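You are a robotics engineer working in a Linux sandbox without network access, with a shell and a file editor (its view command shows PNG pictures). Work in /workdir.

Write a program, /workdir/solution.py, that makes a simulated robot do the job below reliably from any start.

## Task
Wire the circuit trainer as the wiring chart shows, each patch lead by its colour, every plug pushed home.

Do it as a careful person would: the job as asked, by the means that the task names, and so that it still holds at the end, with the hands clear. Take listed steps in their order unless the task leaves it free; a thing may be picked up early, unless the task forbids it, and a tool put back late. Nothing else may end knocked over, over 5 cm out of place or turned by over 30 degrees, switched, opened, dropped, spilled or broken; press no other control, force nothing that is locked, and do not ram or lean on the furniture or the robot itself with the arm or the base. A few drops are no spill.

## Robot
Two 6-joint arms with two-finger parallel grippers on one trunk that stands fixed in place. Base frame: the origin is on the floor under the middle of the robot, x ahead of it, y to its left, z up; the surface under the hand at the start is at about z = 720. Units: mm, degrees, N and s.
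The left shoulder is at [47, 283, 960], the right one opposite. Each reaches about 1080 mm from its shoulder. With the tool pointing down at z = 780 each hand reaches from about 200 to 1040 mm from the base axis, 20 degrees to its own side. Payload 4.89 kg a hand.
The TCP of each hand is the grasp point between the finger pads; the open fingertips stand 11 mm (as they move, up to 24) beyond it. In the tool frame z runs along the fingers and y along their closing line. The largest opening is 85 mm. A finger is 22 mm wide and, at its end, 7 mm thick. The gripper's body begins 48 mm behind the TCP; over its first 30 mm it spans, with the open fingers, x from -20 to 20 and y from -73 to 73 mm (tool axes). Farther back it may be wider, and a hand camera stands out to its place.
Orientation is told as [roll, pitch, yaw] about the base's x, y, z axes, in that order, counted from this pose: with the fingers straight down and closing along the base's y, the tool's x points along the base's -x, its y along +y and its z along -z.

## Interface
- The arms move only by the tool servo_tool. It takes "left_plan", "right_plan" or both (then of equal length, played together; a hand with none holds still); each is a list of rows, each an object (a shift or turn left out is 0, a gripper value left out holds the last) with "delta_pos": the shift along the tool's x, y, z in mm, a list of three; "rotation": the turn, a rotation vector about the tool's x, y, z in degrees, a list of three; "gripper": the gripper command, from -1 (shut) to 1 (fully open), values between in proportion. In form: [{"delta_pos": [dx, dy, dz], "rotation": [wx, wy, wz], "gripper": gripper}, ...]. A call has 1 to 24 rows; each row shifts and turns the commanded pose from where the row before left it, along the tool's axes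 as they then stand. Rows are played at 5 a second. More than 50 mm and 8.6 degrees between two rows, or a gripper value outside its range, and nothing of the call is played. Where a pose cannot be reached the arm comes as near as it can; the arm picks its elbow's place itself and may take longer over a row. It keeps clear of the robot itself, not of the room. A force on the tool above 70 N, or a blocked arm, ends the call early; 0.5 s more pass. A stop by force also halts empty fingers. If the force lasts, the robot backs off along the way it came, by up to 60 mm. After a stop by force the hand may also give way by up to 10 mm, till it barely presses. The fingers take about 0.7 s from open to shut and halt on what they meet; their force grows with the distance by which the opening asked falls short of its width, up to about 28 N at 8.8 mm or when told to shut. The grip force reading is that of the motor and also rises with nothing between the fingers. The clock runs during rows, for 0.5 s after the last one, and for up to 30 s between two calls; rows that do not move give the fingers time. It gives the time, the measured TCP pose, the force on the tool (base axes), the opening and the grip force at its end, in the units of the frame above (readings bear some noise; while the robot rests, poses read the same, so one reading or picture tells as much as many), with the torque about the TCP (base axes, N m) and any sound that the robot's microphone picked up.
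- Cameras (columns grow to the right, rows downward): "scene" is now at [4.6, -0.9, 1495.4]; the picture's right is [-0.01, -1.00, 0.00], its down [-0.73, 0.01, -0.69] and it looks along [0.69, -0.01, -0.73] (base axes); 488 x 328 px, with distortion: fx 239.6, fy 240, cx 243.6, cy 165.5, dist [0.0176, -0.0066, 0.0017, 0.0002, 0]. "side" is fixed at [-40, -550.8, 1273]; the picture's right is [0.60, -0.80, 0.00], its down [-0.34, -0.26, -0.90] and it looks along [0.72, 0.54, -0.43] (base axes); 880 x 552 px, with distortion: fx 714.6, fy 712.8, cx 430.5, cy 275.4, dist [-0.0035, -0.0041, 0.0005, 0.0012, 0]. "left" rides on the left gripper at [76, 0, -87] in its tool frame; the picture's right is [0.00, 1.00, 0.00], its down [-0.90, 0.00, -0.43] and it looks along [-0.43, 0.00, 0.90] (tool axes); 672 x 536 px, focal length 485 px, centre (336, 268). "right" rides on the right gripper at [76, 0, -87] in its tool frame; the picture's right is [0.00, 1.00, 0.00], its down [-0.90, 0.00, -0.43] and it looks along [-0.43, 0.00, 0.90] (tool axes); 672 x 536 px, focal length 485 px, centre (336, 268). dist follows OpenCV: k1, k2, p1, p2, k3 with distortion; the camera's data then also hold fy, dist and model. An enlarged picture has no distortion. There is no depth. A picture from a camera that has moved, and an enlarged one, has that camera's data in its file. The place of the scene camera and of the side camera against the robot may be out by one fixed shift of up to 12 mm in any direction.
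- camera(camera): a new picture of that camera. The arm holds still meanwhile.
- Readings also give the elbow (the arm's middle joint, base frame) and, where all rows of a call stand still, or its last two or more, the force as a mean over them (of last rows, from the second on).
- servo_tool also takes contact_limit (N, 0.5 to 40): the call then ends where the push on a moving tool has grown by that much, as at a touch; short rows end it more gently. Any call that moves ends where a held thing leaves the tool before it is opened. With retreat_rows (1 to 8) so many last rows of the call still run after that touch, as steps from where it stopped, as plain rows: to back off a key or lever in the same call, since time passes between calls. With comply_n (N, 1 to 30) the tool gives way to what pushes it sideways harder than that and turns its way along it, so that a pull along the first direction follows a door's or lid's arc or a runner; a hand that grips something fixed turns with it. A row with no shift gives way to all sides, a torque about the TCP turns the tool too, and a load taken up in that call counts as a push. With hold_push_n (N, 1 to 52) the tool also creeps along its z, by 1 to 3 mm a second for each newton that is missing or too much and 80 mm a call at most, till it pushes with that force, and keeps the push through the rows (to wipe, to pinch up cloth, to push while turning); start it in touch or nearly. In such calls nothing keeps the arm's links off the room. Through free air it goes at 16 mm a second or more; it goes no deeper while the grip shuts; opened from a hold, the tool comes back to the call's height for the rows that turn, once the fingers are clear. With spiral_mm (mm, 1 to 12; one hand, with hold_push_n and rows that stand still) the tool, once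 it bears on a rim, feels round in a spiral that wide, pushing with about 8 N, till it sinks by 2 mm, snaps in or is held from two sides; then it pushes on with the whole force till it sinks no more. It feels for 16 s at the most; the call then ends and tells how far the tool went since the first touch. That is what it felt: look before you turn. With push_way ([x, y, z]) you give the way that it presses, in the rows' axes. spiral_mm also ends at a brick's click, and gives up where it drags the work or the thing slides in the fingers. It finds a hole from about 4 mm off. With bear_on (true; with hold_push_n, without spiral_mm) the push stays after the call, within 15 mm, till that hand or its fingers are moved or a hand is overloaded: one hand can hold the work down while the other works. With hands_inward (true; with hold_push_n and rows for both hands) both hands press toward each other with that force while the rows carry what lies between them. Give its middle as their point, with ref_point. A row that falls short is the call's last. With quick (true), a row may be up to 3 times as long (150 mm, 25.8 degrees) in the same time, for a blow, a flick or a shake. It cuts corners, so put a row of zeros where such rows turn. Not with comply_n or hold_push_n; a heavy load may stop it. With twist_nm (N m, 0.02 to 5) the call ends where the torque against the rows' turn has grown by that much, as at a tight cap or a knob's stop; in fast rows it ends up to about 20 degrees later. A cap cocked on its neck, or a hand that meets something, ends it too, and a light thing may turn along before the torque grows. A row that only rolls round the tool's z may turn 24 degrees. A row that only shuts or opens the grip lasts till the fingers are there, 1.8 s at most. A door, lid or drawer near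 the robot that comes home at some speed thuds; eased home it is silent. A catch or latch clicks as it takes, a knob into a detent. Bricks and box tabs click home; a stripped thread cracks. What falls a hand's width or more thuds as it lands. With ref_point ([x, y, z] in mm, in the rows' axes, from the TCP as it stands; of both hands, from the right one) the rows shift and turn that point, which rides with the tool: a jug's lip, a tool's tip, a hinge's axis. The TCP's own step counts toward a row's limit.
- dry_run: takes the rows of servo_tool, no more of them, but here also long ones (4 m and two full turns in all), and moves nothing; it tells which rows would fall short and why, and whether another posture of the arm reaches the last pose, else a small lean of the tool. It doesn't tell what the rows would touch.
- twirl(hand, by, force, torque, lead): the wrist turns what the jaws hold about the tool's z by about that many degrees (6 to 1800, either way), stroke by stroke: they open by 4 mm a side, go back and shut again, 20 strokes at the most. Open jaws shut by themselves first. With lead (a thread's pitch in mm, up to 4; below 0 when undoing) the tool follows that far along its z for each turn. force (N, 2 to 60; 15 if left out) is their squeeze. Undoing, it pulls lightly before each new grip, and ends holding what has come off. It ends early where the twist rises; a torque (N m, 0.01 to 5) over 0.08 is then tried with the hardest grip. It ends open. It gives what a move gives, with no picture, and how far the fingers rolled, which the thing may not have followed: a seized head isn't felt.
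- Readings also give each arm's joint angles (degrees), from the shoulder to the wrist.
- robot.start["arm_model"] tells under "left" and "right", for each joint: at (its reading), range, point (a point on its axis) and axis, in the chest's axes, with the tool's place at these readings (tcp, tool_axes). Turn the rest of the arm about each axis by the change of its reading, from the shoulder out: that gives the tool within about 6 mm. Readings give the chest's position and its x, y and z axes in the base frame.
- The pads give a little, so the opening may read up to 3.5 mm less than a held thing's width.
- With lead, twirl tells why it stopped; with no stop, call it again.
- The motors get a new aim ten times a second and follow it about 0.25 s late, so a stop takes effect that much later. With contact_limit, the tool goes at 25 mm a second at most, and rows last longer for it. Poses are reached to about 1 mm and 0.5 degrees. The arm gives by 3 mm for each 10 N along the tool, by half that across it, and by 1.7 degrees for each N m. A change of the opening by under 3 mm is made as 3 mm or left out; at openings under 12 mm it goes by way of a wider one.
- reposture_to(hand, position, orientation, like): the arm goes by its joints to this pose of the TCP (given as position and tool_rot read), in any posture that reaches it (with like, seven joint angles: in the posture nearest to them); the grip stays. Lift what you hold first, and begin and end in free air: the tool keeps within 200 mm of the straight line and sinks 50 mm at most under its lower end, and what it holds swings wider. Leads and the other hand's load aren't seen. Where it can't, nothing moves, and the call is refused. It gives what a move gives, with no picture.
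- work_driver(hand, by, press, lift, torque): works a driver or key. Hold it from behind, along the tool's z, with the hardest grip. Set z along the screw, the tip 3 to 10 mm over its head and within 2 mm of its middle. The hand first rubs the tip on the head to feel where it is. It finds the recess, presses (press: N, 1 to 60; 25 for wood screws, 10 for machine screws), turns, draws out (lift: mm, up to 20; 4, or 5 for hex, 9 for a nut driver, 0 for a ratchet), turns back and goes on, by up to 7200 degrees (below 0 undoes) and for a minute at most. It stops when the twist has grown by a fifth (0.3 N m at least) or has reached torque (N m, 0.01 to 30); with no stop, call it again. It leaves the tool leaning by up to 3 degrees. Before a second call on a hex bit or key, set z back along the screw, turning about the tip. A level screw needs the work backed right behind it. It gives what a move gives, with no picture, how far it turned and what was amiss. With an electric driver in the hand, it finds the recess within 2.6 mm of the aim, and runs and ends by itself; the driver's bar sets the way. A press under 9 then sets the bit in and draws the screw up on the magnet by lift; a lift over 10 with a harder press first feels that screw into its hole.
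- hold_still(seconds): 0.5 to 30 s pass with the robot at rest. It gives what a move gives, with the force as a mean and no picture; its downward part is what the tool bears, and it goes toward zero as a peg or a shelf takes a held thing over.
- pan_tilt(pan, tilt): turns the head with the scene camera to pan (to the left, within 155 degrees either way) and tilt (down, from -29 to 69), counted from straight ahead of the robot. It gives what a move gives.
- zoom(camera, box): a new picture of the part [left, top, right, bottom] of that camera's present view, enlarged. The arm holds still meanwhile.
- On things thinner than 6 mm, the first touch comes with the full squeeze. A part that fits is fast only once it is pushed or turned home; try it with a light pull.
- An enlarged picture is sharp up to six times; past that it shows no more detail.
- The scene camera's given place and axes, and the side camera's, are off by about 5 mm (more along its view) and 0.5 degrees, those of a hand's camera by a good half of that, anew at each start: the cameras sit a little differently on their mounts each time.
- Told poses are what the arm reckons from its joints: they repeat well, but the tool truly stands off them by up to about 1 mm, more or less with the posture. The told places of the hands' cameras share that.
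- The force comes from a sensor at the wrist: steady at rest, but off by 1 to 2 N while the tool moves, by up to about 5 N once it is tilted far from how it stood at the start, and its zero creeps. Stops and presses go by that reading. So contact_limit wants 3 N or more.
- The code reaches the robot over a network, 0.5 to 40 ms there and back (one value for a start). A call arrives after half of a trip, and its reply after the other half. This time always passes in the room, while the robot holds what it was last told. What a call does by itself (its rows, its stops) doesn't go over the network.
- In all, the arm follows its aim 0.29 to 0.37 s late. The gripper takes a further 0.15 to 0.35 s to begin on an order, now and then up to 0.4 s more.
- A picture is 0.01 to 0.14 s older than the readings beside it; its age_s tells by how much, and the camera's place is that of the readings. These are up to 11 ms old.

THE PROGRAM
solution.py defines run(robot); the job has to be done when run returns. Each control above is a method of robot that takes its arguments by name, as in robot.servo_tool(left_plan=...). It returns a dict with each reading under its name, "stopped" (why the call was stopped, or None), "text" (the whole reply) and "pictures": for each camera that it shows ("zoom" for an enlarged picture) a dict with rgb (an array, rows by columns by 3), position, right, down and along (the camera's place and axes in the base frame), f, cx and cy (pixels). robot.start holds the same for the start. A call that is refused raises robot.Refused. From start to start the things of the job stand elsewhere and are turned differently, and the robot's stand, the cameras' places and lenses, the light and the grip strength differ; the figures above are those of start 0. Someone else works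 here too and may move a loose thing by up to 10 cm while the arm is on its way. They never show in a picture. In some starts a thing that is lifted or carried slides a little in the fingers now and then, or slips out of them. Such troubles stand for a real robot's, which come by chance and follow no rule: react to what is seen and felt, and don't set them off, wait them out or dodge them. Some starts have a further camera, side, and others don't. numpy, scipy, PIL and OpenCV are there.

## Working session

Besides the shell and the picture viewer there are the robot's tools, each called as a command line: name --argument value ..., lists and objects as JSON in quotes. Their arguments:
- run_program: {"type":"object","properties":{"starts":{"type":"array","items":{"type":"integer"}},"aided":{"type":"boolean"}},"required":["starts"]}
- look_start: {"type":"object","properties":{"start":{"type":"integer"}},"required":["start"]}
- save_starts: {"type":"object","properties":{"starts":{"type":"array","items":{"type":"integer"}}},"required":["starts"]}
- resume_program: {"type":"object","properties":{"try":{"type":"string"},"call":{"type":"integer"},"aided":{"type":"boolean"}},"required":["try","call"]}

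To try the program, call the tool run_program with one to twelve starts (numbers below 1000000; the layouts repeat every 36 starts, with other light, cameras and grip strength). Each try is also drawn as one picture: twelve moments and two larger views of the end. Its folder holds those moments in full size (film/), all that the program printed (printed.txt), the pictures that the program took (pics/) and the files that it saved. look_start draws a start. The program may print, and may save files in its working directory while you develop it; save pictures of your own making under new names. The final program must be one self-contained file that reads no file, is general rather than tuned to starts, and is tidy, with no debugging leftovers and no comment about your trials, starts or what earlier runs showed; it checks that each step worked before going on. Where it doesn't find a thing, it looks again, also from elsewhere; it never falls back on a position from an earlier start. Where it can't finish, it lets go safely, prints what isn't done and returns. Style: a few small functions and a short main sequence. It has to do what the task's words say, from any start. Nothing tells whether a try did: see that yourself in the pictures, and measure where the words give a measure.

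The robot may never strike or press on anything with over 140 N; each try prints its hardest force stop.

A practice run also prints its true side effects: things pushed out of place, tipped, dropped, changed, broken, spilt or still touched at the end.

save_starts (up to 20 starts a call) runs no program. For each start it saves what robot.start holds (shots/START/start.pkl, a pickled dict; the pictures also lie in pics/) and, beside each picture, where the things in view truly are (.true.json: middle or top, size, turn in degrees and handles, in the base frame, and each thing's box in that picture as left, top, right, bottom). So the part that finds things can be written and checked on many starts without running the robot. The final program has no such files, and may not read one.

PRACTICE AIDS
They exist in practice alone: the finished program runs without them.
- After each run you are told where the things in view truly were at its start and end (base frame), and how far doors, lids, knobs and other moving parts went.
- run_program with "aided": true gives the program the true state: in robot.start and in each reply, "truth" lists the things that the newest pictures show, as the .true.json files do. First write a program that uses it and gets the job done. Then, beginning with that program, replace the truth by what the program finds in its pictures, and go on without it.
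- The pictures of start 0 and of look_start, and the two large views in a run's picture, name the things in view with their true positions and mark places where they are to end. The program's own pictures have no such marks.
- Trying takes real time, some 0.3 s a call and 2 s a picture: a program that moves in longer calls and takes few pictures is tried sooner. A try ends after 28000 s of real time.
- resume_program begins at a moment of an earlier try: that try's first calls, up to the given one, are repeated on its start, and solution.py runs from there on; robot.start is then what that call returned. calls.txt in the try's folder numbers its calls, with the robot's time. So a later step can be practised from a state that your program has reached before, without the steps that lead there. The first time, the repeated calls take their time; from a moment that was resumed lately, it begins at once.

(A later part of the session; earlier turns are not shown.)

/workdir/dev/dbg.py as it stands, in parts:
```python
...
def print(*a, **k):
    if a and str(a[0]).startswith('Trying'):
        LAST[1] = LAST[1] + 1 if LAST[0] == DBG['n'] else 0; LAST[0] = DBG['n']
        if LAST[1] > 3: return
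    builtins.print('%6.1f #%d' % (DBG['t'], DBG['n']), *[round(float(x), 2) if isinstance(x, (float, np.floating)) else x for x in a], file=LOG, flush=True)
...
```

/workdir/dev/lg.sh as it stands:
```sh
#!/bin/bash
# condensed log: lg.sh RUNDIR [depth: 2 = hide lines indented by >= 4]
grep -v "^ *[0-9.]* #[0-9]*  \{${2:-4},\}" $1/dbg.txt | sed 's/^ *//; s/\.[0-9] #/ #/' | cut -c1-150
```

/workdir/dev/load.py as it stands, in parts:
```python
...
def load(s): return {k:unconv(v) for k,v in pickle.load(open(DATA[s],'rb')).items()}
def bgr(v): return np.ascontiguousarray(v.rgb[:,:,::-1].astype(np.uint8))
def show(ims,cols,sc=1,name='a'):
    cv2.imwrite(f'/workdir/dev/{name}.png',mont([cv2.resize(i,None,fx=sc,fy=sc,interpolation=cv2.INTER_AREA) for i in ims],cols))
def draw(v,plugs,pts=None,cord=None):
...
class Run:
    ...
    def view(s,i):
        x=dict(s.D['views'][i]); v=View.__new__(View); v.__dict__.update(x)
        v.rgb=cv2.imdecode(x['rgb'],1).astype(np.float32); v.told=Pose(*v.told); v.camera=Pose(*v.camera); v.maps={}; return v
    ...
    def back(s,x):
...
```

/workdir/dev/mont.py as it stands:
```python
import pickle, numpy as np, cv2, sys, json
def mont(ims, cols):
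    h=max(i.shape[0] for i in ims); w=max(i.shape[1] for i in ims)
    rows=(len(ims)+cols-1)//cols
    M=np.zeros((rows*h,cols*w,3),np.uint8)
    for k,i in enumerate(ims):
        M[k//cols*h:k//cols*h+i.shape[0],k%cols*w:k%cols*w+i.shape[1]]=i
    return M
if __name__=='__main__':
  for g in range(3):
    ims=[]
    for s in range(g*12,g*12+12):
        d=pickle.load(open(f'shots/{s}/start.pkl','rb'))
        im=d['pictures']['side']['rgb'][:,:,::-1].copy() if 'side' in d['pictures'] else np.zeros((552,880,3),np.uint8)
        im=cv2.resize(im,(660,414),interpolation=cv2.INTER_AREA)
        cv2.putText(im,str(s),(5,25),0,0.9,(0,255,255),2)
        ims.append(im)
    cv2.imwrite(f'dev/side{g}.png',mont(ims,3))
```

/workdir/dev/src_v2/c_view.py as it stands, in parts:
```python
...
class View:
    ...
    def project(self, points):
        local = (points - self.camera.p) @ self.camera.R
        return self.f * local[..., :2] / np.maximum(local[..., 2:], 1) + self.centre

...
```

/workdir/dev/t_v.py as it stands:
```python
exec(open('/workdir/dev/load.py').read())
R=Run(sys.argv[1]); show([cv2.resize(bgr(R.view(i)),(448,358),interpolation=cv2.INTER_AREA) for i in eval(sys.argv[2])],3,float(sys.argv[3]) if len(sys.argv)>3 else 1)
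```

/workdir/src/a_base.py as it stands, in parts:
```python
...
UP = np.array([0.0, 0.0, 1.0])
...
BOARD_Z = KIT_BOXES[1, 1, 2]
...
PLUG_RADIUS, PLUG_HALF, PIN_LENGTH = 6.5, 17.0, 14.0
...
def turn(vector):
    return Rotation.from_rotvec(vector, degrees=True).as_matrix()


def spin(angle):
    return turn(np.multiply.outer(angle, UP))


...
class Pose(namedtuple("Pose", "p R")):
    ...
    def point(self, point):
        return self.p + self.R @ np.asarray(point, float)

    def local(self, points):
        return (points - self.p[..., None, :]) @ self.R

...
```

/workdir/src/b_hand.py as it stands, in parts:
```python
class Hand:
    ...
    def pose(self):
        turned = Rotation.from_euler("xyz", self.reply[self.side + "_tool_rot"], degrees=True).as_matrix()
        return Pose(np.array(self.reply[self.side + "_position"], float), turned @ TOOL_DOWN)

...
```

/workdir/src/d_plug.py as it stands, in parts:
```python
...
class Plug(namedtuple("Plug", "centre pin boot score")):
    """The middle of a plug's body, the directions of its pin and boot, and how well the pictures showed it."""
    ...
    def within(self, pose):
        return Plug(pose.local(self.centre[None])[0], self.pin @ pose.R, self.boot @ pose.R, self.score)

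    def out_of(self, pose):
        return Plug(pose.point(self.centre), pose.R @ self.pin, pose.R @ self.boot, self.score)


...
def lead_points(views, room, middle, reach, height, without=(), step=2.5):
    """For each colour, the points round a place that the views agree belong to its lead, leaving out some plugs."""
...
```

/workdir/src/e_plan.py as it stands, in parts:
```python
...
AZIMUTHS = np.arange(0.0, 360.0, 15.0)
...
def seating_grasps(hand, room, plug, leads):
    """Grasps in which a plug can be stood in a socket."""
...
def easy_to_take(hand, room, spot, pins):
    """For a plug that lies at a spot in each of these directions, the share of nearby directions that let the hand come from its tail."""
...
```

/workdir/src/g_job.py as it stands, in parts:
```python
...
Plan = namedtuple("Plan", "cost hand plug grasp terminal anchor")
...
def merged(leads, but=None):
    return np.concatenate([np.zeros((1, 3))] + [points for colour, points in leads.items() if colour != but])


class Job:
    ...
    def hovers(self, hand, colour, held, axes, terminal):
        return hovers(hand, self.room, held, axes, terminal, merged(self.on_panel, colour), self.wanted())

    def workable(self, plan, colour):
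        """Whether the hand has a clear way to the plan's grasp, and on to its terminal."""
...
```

View /workdir/runs/019_start46/film.png

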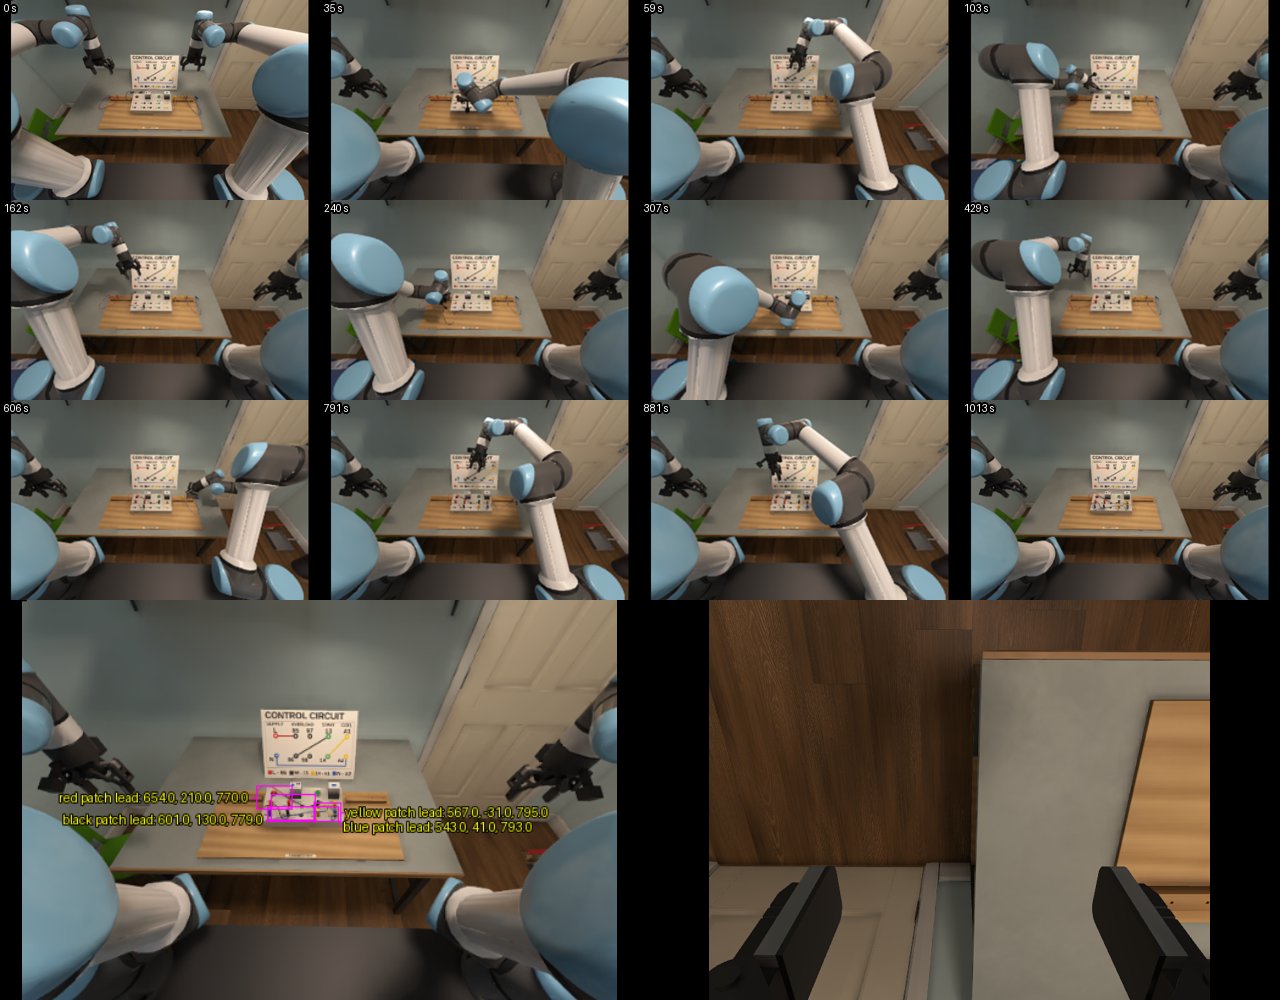

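```bash
cd /workdir && cat > dev/t_end.py <<'E'
exec(open('/workdir/dev/load.py').read())
ims=[]
for name in sys.argv[1:]:
    R=Run(name); e=[e for e in R.events if e['name']=='check_panel'][-1]; room=R.back(e['args'])[0].room
    for k in (0,3):
        v=R.view(e['v']+k); im=bgr(v); c=v.project(room.kit.point([-45,0,10])).astype(int)
        y0=max(c[1]-130,0); ims.append(im[y0:y0+260,:])
show(ims,2,1)
E
python dev/t_end.py 019_start46 019_start44; for s in 44 46; do dev/lg.sh runs/019_start$s 9 | grep stand | tail -8; done;  dev/lg.sh runs/019_start44 9 | grep "stand 14"
```

```text
1147 #707       stand L fill 1.00 s0.87 [ 0.4 -0.6 -1.3]
1147 #707       stand 95 fill 1.00 s0.93 [ 0.6 -0.1 -1.7]
1147 #707       stand 13 fill 0.93 s0.92 [ 0.8 -0.2 -2. ]
1147 #707       stand 96 fill 1.00 s0.78 [ 0.6  0.3 -3.1]
1147 #707       stand A1 fill 0.94 s0.77 [ 0.1  0.4 -1.8]
1147 #707       stand 14 fill 0.95 s0.88 [0.2 0.1 0.3]
1147 #707       stand N fill 1.00 s0.86 [ 0.7 -0.6 -1.1]
1147 #707       stand A2 fill 1.00 s0.85 [ 0.7 -0.3  3.7]
1007 #658       stand L fill 1.00 s0.84 [ 0.2 -0.3 -1.8]
1007 #658       stand 95 fill 1.00 s0.92 [ 0.5 -0.1 -1.8]
1007 #658       stand 13 fill 0.90 s0.89 [ 0.6  0.6 -1.7]
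1007 #658       stand 96 fill 0.97 s0.81 [ 0.3  0.4 -3. ]
1007 #658       stand A1 fill 0.91 s0.65 [-0.  -0.5 -2.8]
1007 #658       stand 14 fill 0.79 s0.80 [-0.3  0.4 -0.7]
1007 #658       stand N fill 1.00 s0.88 [ 0.7 -0.8 -1.1]
1007 #658       stand A2 fill 1.00 s0.83 [ 1.2 -0.2 -1.1]
732 #466       stand 14 fill 0.90 s0.78 [ 0.8  0.4 -0.6]
862 #548       stand 14 fill 0.92 s0.88 [0.4 0.3 1.8]
904 #567       stand 14 fill 0.93 s0.88 [0.3 0.  0.3]
990 #618       stand 14 fill 0.94 s0.90 [0.4 0.  2.1]
1147 #707       stand 14 fill 0.95 s0.88 [0.2 0.1 0.3]
```

View /workdir/dev/a.png

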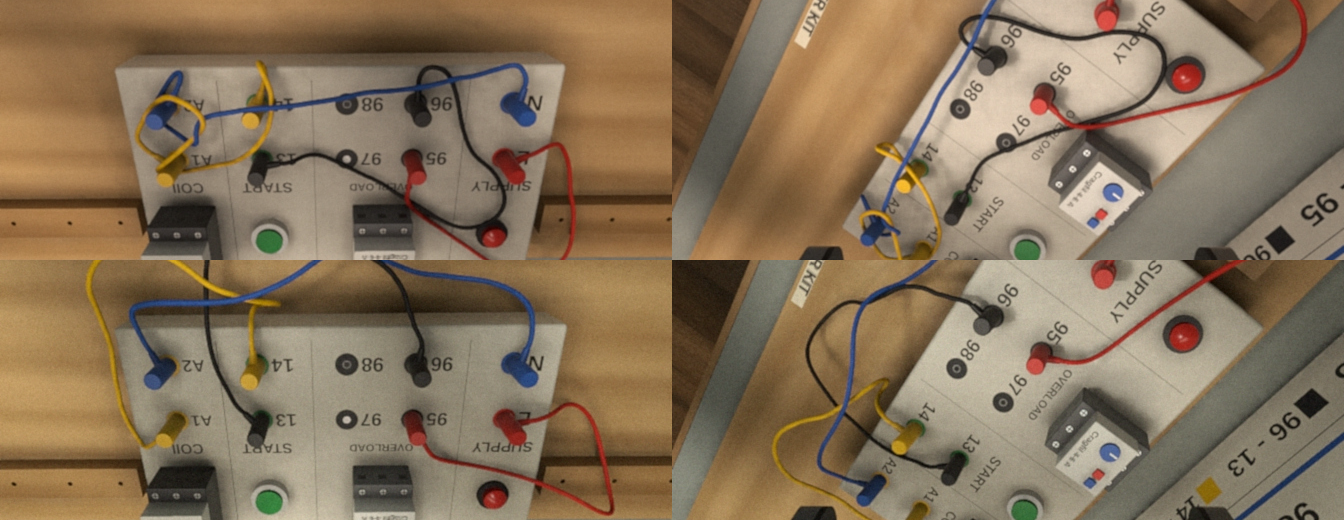

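```bash
cd /workdir && cat runs/019_start4*/dbg.txt | grep -E "PLAN.*-> [^N]|PLAN.*-> N |set in" | awk '/PLAN/{lean=$11; h=$5; next} {print lean, h, $7, $9, $10, $12}' | sort -n | awk '{printf "%s%s p%s %s/%s | ", $1,$2,$3,$4,$5} END{print ""}' | fold -w 200; for s in 43 45; do dev/lg.sh runs/019_start$s | grep -E "PLAN|laid|set in|STOP|Trying|SWEEP|cov" | cut -c1-110; done
```

```text
-59l p1 0.6/0.5 | 0l p1 0.9/0.3 | 0l p3 0.7/-0.0 | 0l p3 1.2/-0.4 | 0l p3 1.2/-0.8 | 0l p3 1.2/0.4 | 0r p1 -0.2/-0.1 | 0r p1 0.7/-0.8 | 0r p3 1.0/-0.4 | 0r p3 1.3/0.1 | 0r p3 1.4/-0.5 | 0r p5 0.3/0.4 
| 14r p1 0.4/-0.8 | 14r p1 0.4/0.3 | 14r p3 1.1/-0.1 | 14r p3 1.1/0.3 | 14r p6 0.1/-0.2 | 29l p1 0.4/-0.3 | 29l p1 0.5/0.1 | 29l p1 0.6/-0.3 | 29l p1 0.8/-0.0 | 29l p4 -0.0/0.8 | 29r p1 0.1/0.1 | 29r 
p1 0.7/0.4 | 29r p1 1.6/-0.4 | 29r p2 -0.7/-0.3 | 29r p3 1.6/-0.4 | 29r p3 1.9/0.3 | 29r p3 3.0/-0.6 | 29r p5 1.6/0.2 | 30l p1 0.3/0.3 | 44l p3 1.1/0.1 | 44r p1 0.1/-0.3 | 44r p2 -1.8/-1.3 | 45l p1 -0
.1/-0.3 | 45l p1 0.1/-0.0 | 45l p1 0.3/0.1 | 45l p3 0.3/0.4 | 45l p3 0.7/-0.4 | 45r p1 0.1/0.3 | 45r p1 0.6/-0.4 | 45r p3 2.2/-0.3 | 59l p1 -0.4/-0.1 | 59l p1 0.5/1.1 | 59l p1 0.6/-0.6 | 59l p1 0.6/1.
0 | 59l p2 -2.4/0.3 | 59r p1 0.7/0.4 | 
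91 #81 e16 PLAN l black 56,194,-9 -> 96 lean 0 cost 1.6/0.7 tilt 0
141 #101   set in 96 pecks 3 at 0.7 -0.0 depth 14.2 boot -10,-1,0
179 #135 e34 PLAN l black 85,205,-38 -> None slack 52 cost 12.7/4.7 tilt 7
209 #144   laid at -156,237,8 tilt 7
225 #161 e40 PLAN l black -149,208,-39 -> 13 lean 45 cost 4.2/3.2 tilt 43
268 #175   set in 13 pecks 1 at -0.1 -0.3 depth 9.9 boot -4,9,0
306 #209 e58 PLAN l red 66,388,-46 -> L lean 29 cost 3.1/2.0 tilt 60
355 #225   set in L pecks 1 at 0.8 -0.0 depth 9.2 boot -4,9,-0
391 #259 e76 PLAN l red 55,287,-10 -> 95 lean 0 cost 1.2/0.7 tilt 4
444 #280   set in 95 pecks 3 at 1.2 0.4 depth 14.2 boot -8,-6,0
471 #301 e81 PANEL v61 home 13 95 96 L   cov N:8
497 #328 e96 PLAN r yellow 53,-196,-9 -> A1 lean 14 cost 1.5/0.8 tilt 13
557 #357   set in A1 pecks 6 at 0.1 -0.2 depth 9.1 boot -5,-9,0
582 #378 e101 PANEL v75 home 13 95 96 A1 L   cov N:5
592 #391 e112 PLAN r yellow 89,-268,-37 -> None slack 72 cost 13.9/5.9 tilt 6
620 #401   laid at -50,-258,2 tilt 6
639 #418 e116 PLAN r yellow -52,-227,-32 -> 14 lean 29 cost 4.0/3.4 tilt 55
688 #438   set in 14 pecks 3 at 1.9 0.3 depth 8.7 boot -6,8,0
702 #446   STOP stopped in row 4 (right hand): the held thing left the tool; the commanded pose is now the mea
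715 #459 e121 PANEL v89 home 13 14 95 96 A1 L   cov N:3
715 #459 e130 SWEEP N
755 #478 e131 PANEL v93 home 13 14 95 96 A1 L   cov N:23
755 #478 e140 SWEEP N
795 #497 e141 PANEL v97 home 13 14 95 96 A1 L   cov N:20
795 #497 e150 SWEEP N
836 #516 e151 PANEL v101 home 13 14 95 96 A1 L   cov N:13
848 #529 e162 PLAN r blue 111,-411,-46 -> A2 lean 29 cost 5.0/2.1 tilt 63
895 #543   set in A2 pecks 1 at 0.7 0.4 depth 9.8 boot -9,4,-0
919 #564 e167 PANEL v111 home 13 14 95 96 A1 A2 L   cov N:17
930 #577 e178 PLAN r blue 98,-291,-37 -> None lean 90 cost 8.9/0.9 tilt 1
960 #587   laid at -50,-327,-16 tilt 0
976 #604 e183 PLAN r blue -92,-292,-37 -> None lean 90 cost 11.5/1.0 tilt 0
989 #611   STOP stopped in row 5 (right hand): the held thing left the tool; the commanded pose is now the mea
989 #611 Trying again: the right hand was stopped in row 5 (right hand): the held thing left the tool; the com
1006 #626 e185 PANEL v125 home 13 14 95 96 A1 A2 L   cov N:18
1017 #639 e196 PLAN r blue -97,-279,-37 -> N lean 29 cost 11.0/1.7 tilt 60
1074 #660   set in N pecks 3 at 3.0 -0.6 depth 7.8 boot -10,1,-0
89 #81 e16 PLAN l black 98,268,-38 -> 96 lean 59 cost 7.3/4.3 tilt 30
134 #95   set in 96 pecks 1 at 0.6 -0.6 depth 9.6 boot -8,6,-0
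181 #139 e36 PLAN l black -39,164,-35 -> None slack 121 cost 15.4/7.4 tilt 45
220 #148   laid at -206,182,-2 tilt 45
239 #165 e42 PLAN l black -229,193,-47 -> None slack 19 cost 13.9/3.4 tilt 43
270 #174   laid at -89,233,-4 tilt 47
289 #191 e48 PLAN l black -93,235,-38 -> None slack 31 cost 16.8/3.8 tilt 13
313 #200   laid at -139,219,2 tilt 3
353 #239 e65 PLAN l black -111,230,-39 -> None slack 18 cost 18.8/3.3 tilt 32
380 #248   laid at -174,198,-2 tilt 29
399 #265 e71 PLAN l black -168,210,-38 -> None lean -105 cost 20.9/2.9 tilt 5
427 #275   laid at -135,245,-14 tilt 15
446 #292 e78 PLAN l black -136,238,-38 -> None lean -105 cost 22.5/2.0 tilt 6
476 #303   laid at -174,243,-15 tilt 15
507 #332 e94 PLAN l black -180,229,-38 -> None lean -105 cost 25.5/2.5 tilt 6
536 #342   laid at -175,185,-13 tilt 14
556 #359 e100 PLAN l black -178,176,-39 -> None lean -105 cost 28.4/2.9 tilt 7
584 #369   laid at -174,214,-15 tilt 15
603 #386 e106 PLAN l black -182,208,-38 -> None lean 105 cost 31.3/3.3 tilt 7
629 #396   laid at -133,242,-14 tilt 14
658 #425 e121 PLAN l black -143,237,-39 -> None lean -105 cost 33.4/2.9 tilt 7
687 #436   laid at -173,242,-15 tilt 14
707 #453 e127 PLAN l black -185,235,-39 -> None slack 17 cost 36.2/3.2 tilt 43
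734 #462   laid at -132,231,-5 tilt 40
752 #479 e132 PLAN l black -125,235,-38 -> None lean -105 cost 38.0/2.5 tilt 7
782 #490   laid at -93,273,-15 tilt 15
813 #519 e147 PLAN l black -98,267,-38 -> None lean -105 cost 40.0/2.0 tilt 7
852 #530   laid at -181,7,-14 tilt 15
873 #548 e153 PLAN r black -183,50,-37 -> 13 lean 45 cost 6.6/3.9 tilt 56
915 #562   set in 13 pecks 1 at 0.1 0.3 depth 7.6 boot 6,-8,-0
943 #584 e158 PANEL v119 home 13 96   cov 14:1
959 #600 e170 PLAN l red 56,289,-11 -> L lean 0 cost 2.7/0.7 tilt 1
1012 #621   set in L pecks 3 at 1.2 -0.4 depth 13.8 boot -5,9,0
1050 #655 e187 PLAN l red 24,335,-37 -> None slack 40 cost 13.1/5.1 tilt 16
1081 #665   laid at -42,297,-12 tilt 14
1099 #682 e192 PLAN l red -12,261,-38 -> 95 lean 59 cost 6.9/4.6 tilt 30
1137 #696   set in 95 pecks 1 at -0.4 -0.1 depth 13.6 boot -1,10,0
1165 #717 e197 PANEL v143 home 13 95 96 L   cov 14:1
1191 #744 e210 PLAN r yellow 55,-195,-10 -> A1 lean 0 cost 1.5/0.8 tilt 1
1232 #758   set in A1 pecks 1 at 0.7 -0.8 depth 9.6 boot -5,-8,-0
1260 #779 e215 PANEL v157 home 13 95 96 A1 L   cov 14:1
1271 #792 e226 PLAN r yellow 54,-240,-10 -> 14 lean 14 cost 0.8/0.8 tilt 16
1323 #812   set in 14 pecks 3 at 1.1 -0.1 depth 13.2 boot -10,2,-0
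1470 #960 e260 PLAN r blue 65,-378,-41 -> A2 lean 44 cost 3.6/2.5 tilt 27
1513 #974   set in A2 pecks 1 at 0.1 -0.3 depth 8.9 boot -9,4,-0
1551 #1008 e276 PLAN r blue -17,-214,-37 -> N lean 45 cost 5.4/4.9 tilt 44
1598 #1023   set in N pecks 1 at 0.6 -0.4 depth 9.3 boot -10,2,-0
```

```bash
cd /workdir && dev/lg.sh runs/019_start43 9 | awk '{split($2,a,"#"); if ((a[2]>=438 && a[2]<=447)||(a[2]>=604&&a[2]<=612)) print}'; dev/lg.sh runs/019_start48 9 | awk '{split($2,a,"#"); if ((a[2]>=296 && a[2]<=306)) print}'; dev/lg.sh runs/019_start45 | awk '{split($2,a,"#"); if ((a[2]>=139 && a[2]<=548)||(a[2]>=830&&a[2]<=960)) print}' | grep -vE "(blue|yellow|red) v.*[0-9] $" | grep -v laid| cut -c1-120; python dev/t_v.py 019_start43 "(89,93,97,101,92,96)"
```

```text
688 #438   set in 14 pecks 3 at 1.9 0.3 depth 8.7 boot -6,8,0
693 #441       force [0.5 0.7 0.5] z 19.5 w 0.0
699 #444       force [-0.6 -0.9 22. ] z 4.3 w 0.0
700 #445       heard : snap
700 #445       force [-2.8 -2.9 24.1] z 0.0 w 0.0
702 #446   STOP stopped in row 4 (right hand): the held thing left the tool; the commanded pose is now the measured 
976 #604 e183 PLAN r blue -92,-292,-37 -> None lean 90 cost 11.5/1.0 tilt 0
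983 #608     look e184 v124 [0.  0.3 0.3] ang 1 s0.87 
987 #610       force [1.2 0.4 0.4] z -75.4 w 12.9
989 #611   STOP stopped in row 5 (right hand): the held thing left the tool; the commanded pose is now the measured 
989 #611 Trying again: the right hand was stopped in row 5 (right hand): the held thing left the tool; the commanded pose is now the measured one
447 #296 e80 yellow v61+4 @-33,326 
447 #296 e81 blue v61+4 @-33,326 
447 #296 e82 red v61+4 @-33,326 -36,339,-38 pin 9,-4,-0 s0.74 
447 #297 e84 PLAN l red -36,339,-38 -> 95 lean 29 cost 4.0/3.2 tilt 57
458 #302     look e85 v65 [-0.4 -0.5 -0.2] ang 0 s0.96 
462 #304       force [-0.1  0.6  0.5] z -78.7 w 12.9
464 #305   STOP stopped in row 5 (left hand): the held thing left the tool; the commanded pose is now the measured o
464 #305 Trying again: the left hand was stopped in row 5 (left hand): the held thing left the tool; the commanded pose is now the measured one
181 #139 e36 PLAN l black -39,164,-35 -> None slack 121 cost 15.4/7.4 tilt 45
239 #164 e40 black v38+4 @-203,112 -229,193,-47 pin -2,-10,-1 s0.68 
239 #165 e42 PLAN l black -229,193,-47 -> None slack 19 cost 13.9/3.4 tilt 43
289 #190 e46 black v42+4 @-86,262 -93,235,-38 pin -6,-7,3 s0.64 
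289 #191 e48 PLAN l black -93,235,-38 -> None slack 31 cost 16.8/3.8 tilt 13
331 #216 e50 PANEL v46 home 96   
342 #228 e61 black v50+4 @-122,240 -111,230,-39 pin -8,-5,1 s0.58 
353 #238 e63 black v50+7 @-111,230 -111,230,-39 pin -8,-5,1 s0.60 
353 #239 e65 PLAN l black -111,230,-39 -> None slack 18 cost 18.8/3.3 tilt 32
399 #264 e69 black v57+4 @-181,227 -168,210,-38 pin -5,-8,2 s0.69 
399 #265 e71 PLAN l black -168,210,-38 -> None lean -105 cost 20.9/2.9 tilt 5
446 #291 e76 black v62+4 @-146,234 -136,238,-38 pin -7,-6,1 s0.69 
446 #292 e78 PLAN l black -136,238,-38 -> None lean -105 cost 22.5/2.0 tilt 6
496 #319 e81 PANEL v67 home 96   
507 #331 e92 black v71+4 @-188,235 -180,229,-38 pin -6,-8,2 s0.66 
507 #332 e94 PLAN l black -180,229,-38 -> None lean -105 cost 25.5/2.5 tilt 6
556 #358 e98 black v76+4 @-186,174 -178,176,-39 pin -7,-7,1 s0.73 
556 #359 e100 PLAN l black -178,176,-39 -> None lean -105 cost 28.4/2.9 tilt 7
603 #385 e104 black v81+4 @-188,206 -182,208,-38 pin -6,-8,1 s0.71 
603 #386 e106 PLAN l black -182,208,-38 -> None lean 105 cost 31.3/3.3 tilt 7
647 #412 e109 PANEL v86 home 96   
658 #424 e119 black v90+4 @-149,238 -143,237,-39 pin -8,-6,1 s0.73 
658 #425 e121 PLAN l black -143,237,-39 -> None lean -105 cost 33.4/2.9 tilt 7
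707 #452 e125 black v95+4 @-188,238 -185,235,-39 pin -6,-8,1 s0.66 
707 #453 e127 PLAN l black -185,235,-39 -> None slack 17 cost 36.2/3.2 tilt 43
752 #478 e130 black v99+4 @-149,261 -125,235,-38 pin -8,-6,1 s0.69 
752 #479 e132 PLAN l black -125,235,-38 -> None lean -105 cost 38.0/2.5 tilt 7
802 #506 e135 PANEL v104 home 96   
813 #518 e145 black v108+4 @-108,265 -98,267,-38 pin -9,-5,1 s0.66 
813 #519 e147 PLAN l black -98,267,-38 -> None lean -105 cost 40.0/2.0 tilt 7
873 #547 e151 black v113+4 @-177,-9 -183,50,-37 pin 5,-8,2 s0.75 
873 #548 e153 PLAN r black -183,50,-37 -> 13 lean 45 cost 6.6/3.9 tilt 56
1350 #833 e231 PANEL v167 home 13 14 95 96 A1 L   
1470 #960 e260 PLAN r blue 65,-378,-41 -> A2 lean 44 cost 3.6/2.5 tilt 27
```

View /workdir/dev/a.png

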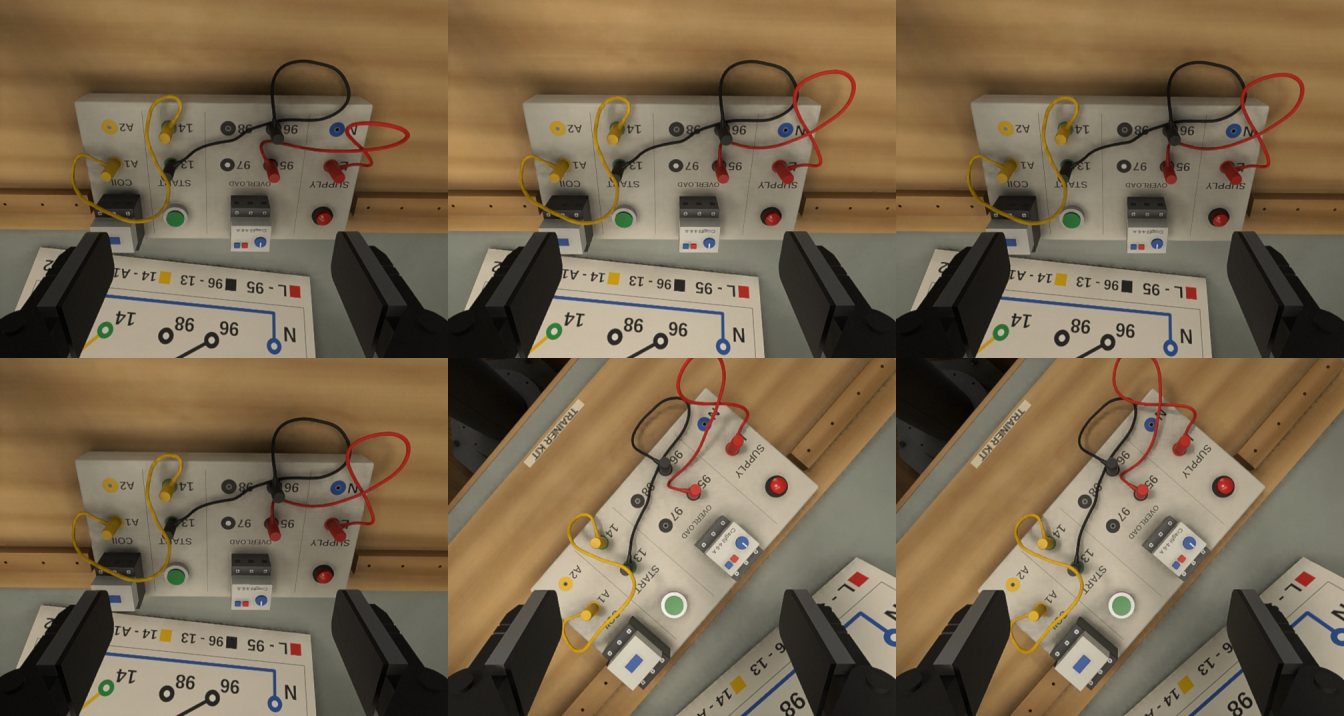

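```bash
cd /workdir && dev/lg.sh runs/019_start45 | awk '{split($2,a,"#"); if ((a[2]>=830&&a[2]<=960)) print}' | cut -c1-120; grep -c . runs/019_start45/dbg.txt; grep "blue v" runs/019_start45/dbg.txt | grep pin | head -5 | cut -c1-120
```

```text
1350 #833 e231 PANEL v167 home 13 14 95 96 A1 L   
1364 #847 e240 blue v171+4 @-284,385 
1373 #859 e242 blue v175+4 @-119,260 
1383 #871 e244 blue v179+4 @22,480 
1393 #883 e246 blue v183+4 @61,289 
1404 #895 e248 blue v187+4 @-280,1 
1419 #909 e250 blue v191+4 @-80,-0 
1436 #923 e252 blue v195+4 @201,339 
1446 #935 e254 blue v199+4 @130,109 
1461 #949 e256 blue v203+4 @130,-110 -1,-254,-37 pin 3,10,1 s0.84 
1470 #959 e258 blue v203+7 @-1,-254 -1,-254,-37 pin 3,10,0 s0.84  | 65,-378,-41 pin -4,-9,-3 s0.51 
1470 #960 e260 PLAN r blue 65,-378,-41 -> A2 lean 44 cost 3.6/2.5 tilt 27
274
 507.7 #331 e91 blue v71+4 @-188,235 -284,385,51 pin -3,1,-10 s0.36 
1461.8 #949 e256 blue v203+4 @130,-110 -1,-254,-37 pin 3,10,1 s0.84 
1470.8 #959 e258 blue v203+7 @-1,-254 -1,-254,-37 pin 3,10,0 s0.84  | 65,-378,-41 pin -4,-9,-3 s0.51 
1551.6 #1007 e274 blue v216+4 @-1,-254 -17,-214,-37 pin 10,-1,-0 s0.88 
```

```bash
cd /workdir && cat > dev/t_x.py <<'E'
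exec(open('/workdir/dev/load.py').read())
R=Run('019_start45')
ims=[]
for e in R.events:
    if e['name']=='carry_out' and 30<e['i']<150:
        job,colour,plan,views=R.back(e['args']); K=job.room.kit
        lg=next(x for x in R.events[e['i']:] if x['name']=='let_go'); h=R.back(lg['args'][0])
        held=plan.plug.within(plan.grasp.pose); out=held.out_of(h.aim)
        print(e['i'],'pin',(plan.plug.pin@K.R*10).round(),'boot',(plan.plug.boot@K.R*10).round(),'-> planned at',K.local(out.centre[None])[0].round(),'pin',(out.pin@K.R*10).round(),'boot',(out.boot@K.R*10).round(),'slack %.0f'%plan.grasp.slack)
        if e['i'] in (71,78,94,100,121,147):
            v=R.view(views[0]); ims.append(cv2.resize(draw(v,[plan.plug]),(448,358),interpolation=cv2.INTER_AREA))
show(ims,3)
job,colour,plan,views=R.back(R.events[78]['args']); room=job.room
for hand in job.hands:
  for spot in ([-140,238],[-180,200],[-100,270],[-170,50],[-170,-100]):
    s=room.kit.point(spot+[BOARD_Z+PLUG_RADIUS]); pins=spin(AZIMUTHS)@np.array([1.,0,0])
    print(hand.side,spot,''.join('%d'%min(9,x*10) for x in easy_to_take(hand,room,s,pins)))
E
python dev/t_x.py
```

```text
36 pin [ 9. -0.  4.] boot [-4.  3.  9.] -> planned at [-180.  119.  -30.] pin [0. 9. 4.] boot [-3. -4.  9.] slack 121
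42 pin [ -2. -10.  -1.] boot [ 6. -2.  8.] -> planned at [-100.  240.  -35.] pin [-7. -7. -0.] boot [ 4. -5.  8.] slack 19
48 pin [-6. -7.  3.] boot [ 5. -1.  8.] -> planned at [-120.  239.  -36.] pin [-9. -4.  0.] boot [ 2. -5.  9.] slack 31
65 pin [-8. -5.  1.] boot [ 4. -5.  8.] -> planned at [-180.  210.  -35.] pin [-8. -7.  0.] boot [ 4. -5.  8.] slack 18
71 pin [-5. -8.  2.] boot [ 5. -1.  9.] -> planned at [-139.  240.  -36.] pin [-7. -7. -0.] boot [ 4. -4.  9.] slack 0
78 pin [-7. -6.  1.] boot [ 5. -5.  7.] -> planned at [-179.  239.  -37.] pin [-9. -5. -0.] boot [ 4. -6.  7.] slack 0
94 pin [-6. -8.  2.] boot [ 6. -3.  8.] -> planned at [-180.  180.  -36.] pin [-7. -7.  0.] boot [ 4. -4.  8.] slack 0
100 pin [-7. -7.  1.] boot [ 4. -3.  9.] -> planned at [-179.  211.  -38.] pin [-9. -5. -0.] boot [ 2. -4.  9.] slack 0
106 pin [-6. -8.  1.] boot [ 4. -1.  9.] -> planned at [-141.  240.  -36.] pin [-10.  -3.   0.] boot [ 1. -4.  9.] slack 0
121 pin [-8. -6.  1.] boot [ 4. -3.  9.] -> planned at [-180.  240.  -37.] pin [-10.  -3.   0.] boot [ 1. -5.  9.] slack 0
127 pin [-6. -8.  1.] boot [ 5. -3.  8.] -> planned at [-139.  240.  -34.] pin [-5. -9.  0.] boot [ 5. -3.  8.] slack 17
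132 pin [-8. -6.  1.] boot [ 4. -4.  8.] -> planned at [-99. 270. -37.] pin [-9. -5. -0.] boot [ 3. -5.  8.] slack 0
147 pin [-9. -5.  1.] boot [ 4. -6.  7.] -> planned at [-179.    1.  -37.] pin [  3. -10.  -0.] boot [7. 2. 7.] slack 0
left [-140, 238] 468998642246899999986422
left [-180, 200] 468999986444689999864202
left [-100, 270] 468986444689999999998644
left [-170, 50] 446689986420002468999886
left [-170, -100] 246899986420002468998642
right [-140, 238] 988886642000000000002468
right [-180, 200] 988888986420000000024689
right [-100, 270] 888864442222000000000246
right [-170, 50] 202468986420000002468864
right [-170, -100] 246889998642002468998644
```

```bash
cd /workdir && grep "dry" runs/019_start4*/dbg.txt | cut -c1-260 | head -8; grep -c "dry" runs/019_start4*/dbg.txt; cat > dev/t_x.py <<'E'
exec(open('/workdir/dev/load.py').read())
R=Run('019_start45')
for i in (70,77,99):
    job,views,colour,plugs=R.back(R.events[i]['args']); views=[R.view(k) for k in views]; job.switch_to=lambda h:None
    room=job.room; plug=plugs[0]
    points=lead_points(views,room,plug.centre,120,110,plugs); leads=merged(points)
    for hand in job.hands:
        gs=seating_grasps(hand,room,plug,leads); print(i,hand.side,len(gs))
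        for g in gs[:5]:
            held=plug.within(g.pose); hv=job.hovers(hand,colour,held,g.pose.R,'13')
            print('   cost %.1f lean %d'%(g.cost,np.degrees(np.arctan2(held.pin[0],held.pin[2]))),'z',g.pose.R[:,2].round(1),'hovers',len(hv),[round(c,1) for c,_ in hv[:3]], job.workable(Plan(0,hand,plug,g,None,None),colour), job.workable(Plan(0,hand,plug,g,'13',None),colour))
E
python dev/t_x.py
```

```text
runs/019_start43/dbg.txt:0
runs/019_start44/dbg.txt:0
runs/019_start45/dbg.txt:0
runs/019_start46/dbg.txt:0
runs/019_start47/dbg.txt:0
runs/019_start48/dbg.txt:0
70 left 0
70 right 0
77 left 0
77 right 0
99 left 0
99 right 0
```

```bash
cd /workdir && cat > dev/t_x.py <<'E'
exec(open('/workdir/dev/load.py').read())
R=Run('019_start45')
job,views,colour,plugs=R.back(R.events[77]['args']); room=job.room; K=room.kit
hand=job.hands[0]
print('rows: boot angle from vertical (towards pin x up); cols: pin azimuth')
for spot in ([-136,238],):
  for roll in (-100,-90,-70,-55,-45,-35,-25,-10,0,10,25,35,45,55,70,90):
    out=[]
    for az in (0,45,90,180,200,225,270,315):
        pin=K.R@spin(az)@np.array([1.,0,0]); boot=turn(roll*pin)@UP
        plug=Plug(K.point(spot+[BOARD_Z+PLUG_RADIUS]),pin,boot,1)
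        gs=seating_grasps(hand,room,plug,np.zeros((1,3)))
        out.append('%4.1f/%3d'%(gs[0].cost,np.degrees(np.arctan2(*plug.within(gs[0].pose).pin[[0,2]]))) if gs else '    -   ')
    print('%4d'%roll,' '.join(out))
E
python dev/t_x.py
```

```text
rows: boot angle from vertical (towards pin x up); cols: pin azimuth
-100  5.1/-75  1.9/ 29  2.7/ 45  1.9/ 29  1.9/ 29  1.9/ 29  1.9/ 29  1.9/ 29
 -90  5.2/-75  1.9/ 29  2.7/ 45  1.9/ 29  1.9/ 29  1.9/ 29  1.9/ 29  1.9/ 29
 -70  5.1/-75  1.9/ 29  2.7/ 45  1.9/ 29  1.9/ 29  1.9/ 29  1.9/ 29  1.9/ 29
 -55  5.1/-75  2.5/ 29  3.3/ 45  2.5/ 29  2.5/ 29  2.5/ 29  2.5/ 29  2.5/ 29
 -45  5.1/-75  2.9/ 29  3.6/ 45  2.9/ 29  2.9/ 29  2.9/ 29  2.9/ 29  2.9/ 29
 -35  5.1/-75  3.2/ 29  3.8/ 45  3.2/ 29  3.2/ 29  3.2/ 29  3.2/ 29  3.2/ 29
 -25  5.1/-75  3.4/ 29  3.7/ 45  3.4/ 29  3.4/ 29  3.4/ 29  3.4/ 29  3.4/ 29
 -10  5.1/-75  3.6/ 29  3.9/ 45  3.6/ 29  3.6/ 29  3.6/ 29  3.6/ 29  3.6/ 29
   0  5.1/-75  3.6/ 29  3.9/ 45  3.6/ 29  3.6/ 29  3.6/ 29  3.6/ 29  3.6/ 29
  10  5.1/-75  3.6/ 29  3.9/ 45  3.6/ 29  3.6/ 29  3.6/ 29  3.6/ 29  3.6/ 29
  25  5.1/-75  3.4/ 29  3.7/ 45  3.4/ 29  3.4/ 29  3.4/ 29  3.4/ 29  3.4/ 29
  35  5.1/-75  3.2/ 29  3.8/ 45  3.2/ 29  3.2/ 29  3.2/ 29  3.2/ 29  3.2/ 29
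  45  5.1/-75  2.9/ 29  3.6/ 45  2.9/ 29  2.9/ 29  2.9/ 29  2.9/ 29  2.9/ 29
  55  5.1/-75  2.5/ 29  3.3/ 45  2.5/ 29  2.5/ 29  2.5/ 29  2.5/ 29  2.5/ 29
  70  5.1/-75  1.9/ 29  2.7/ 45  1.9/ 29  1.9/ 29  1.9/ 29  1.9/ 29  1.9/ 29
  90  5.2/-75  1.9/ 29  2.7/ 45  1.9/ 29  1.9/ 29  1.9/ 29  1.9/ 29  1.9/ 29
```

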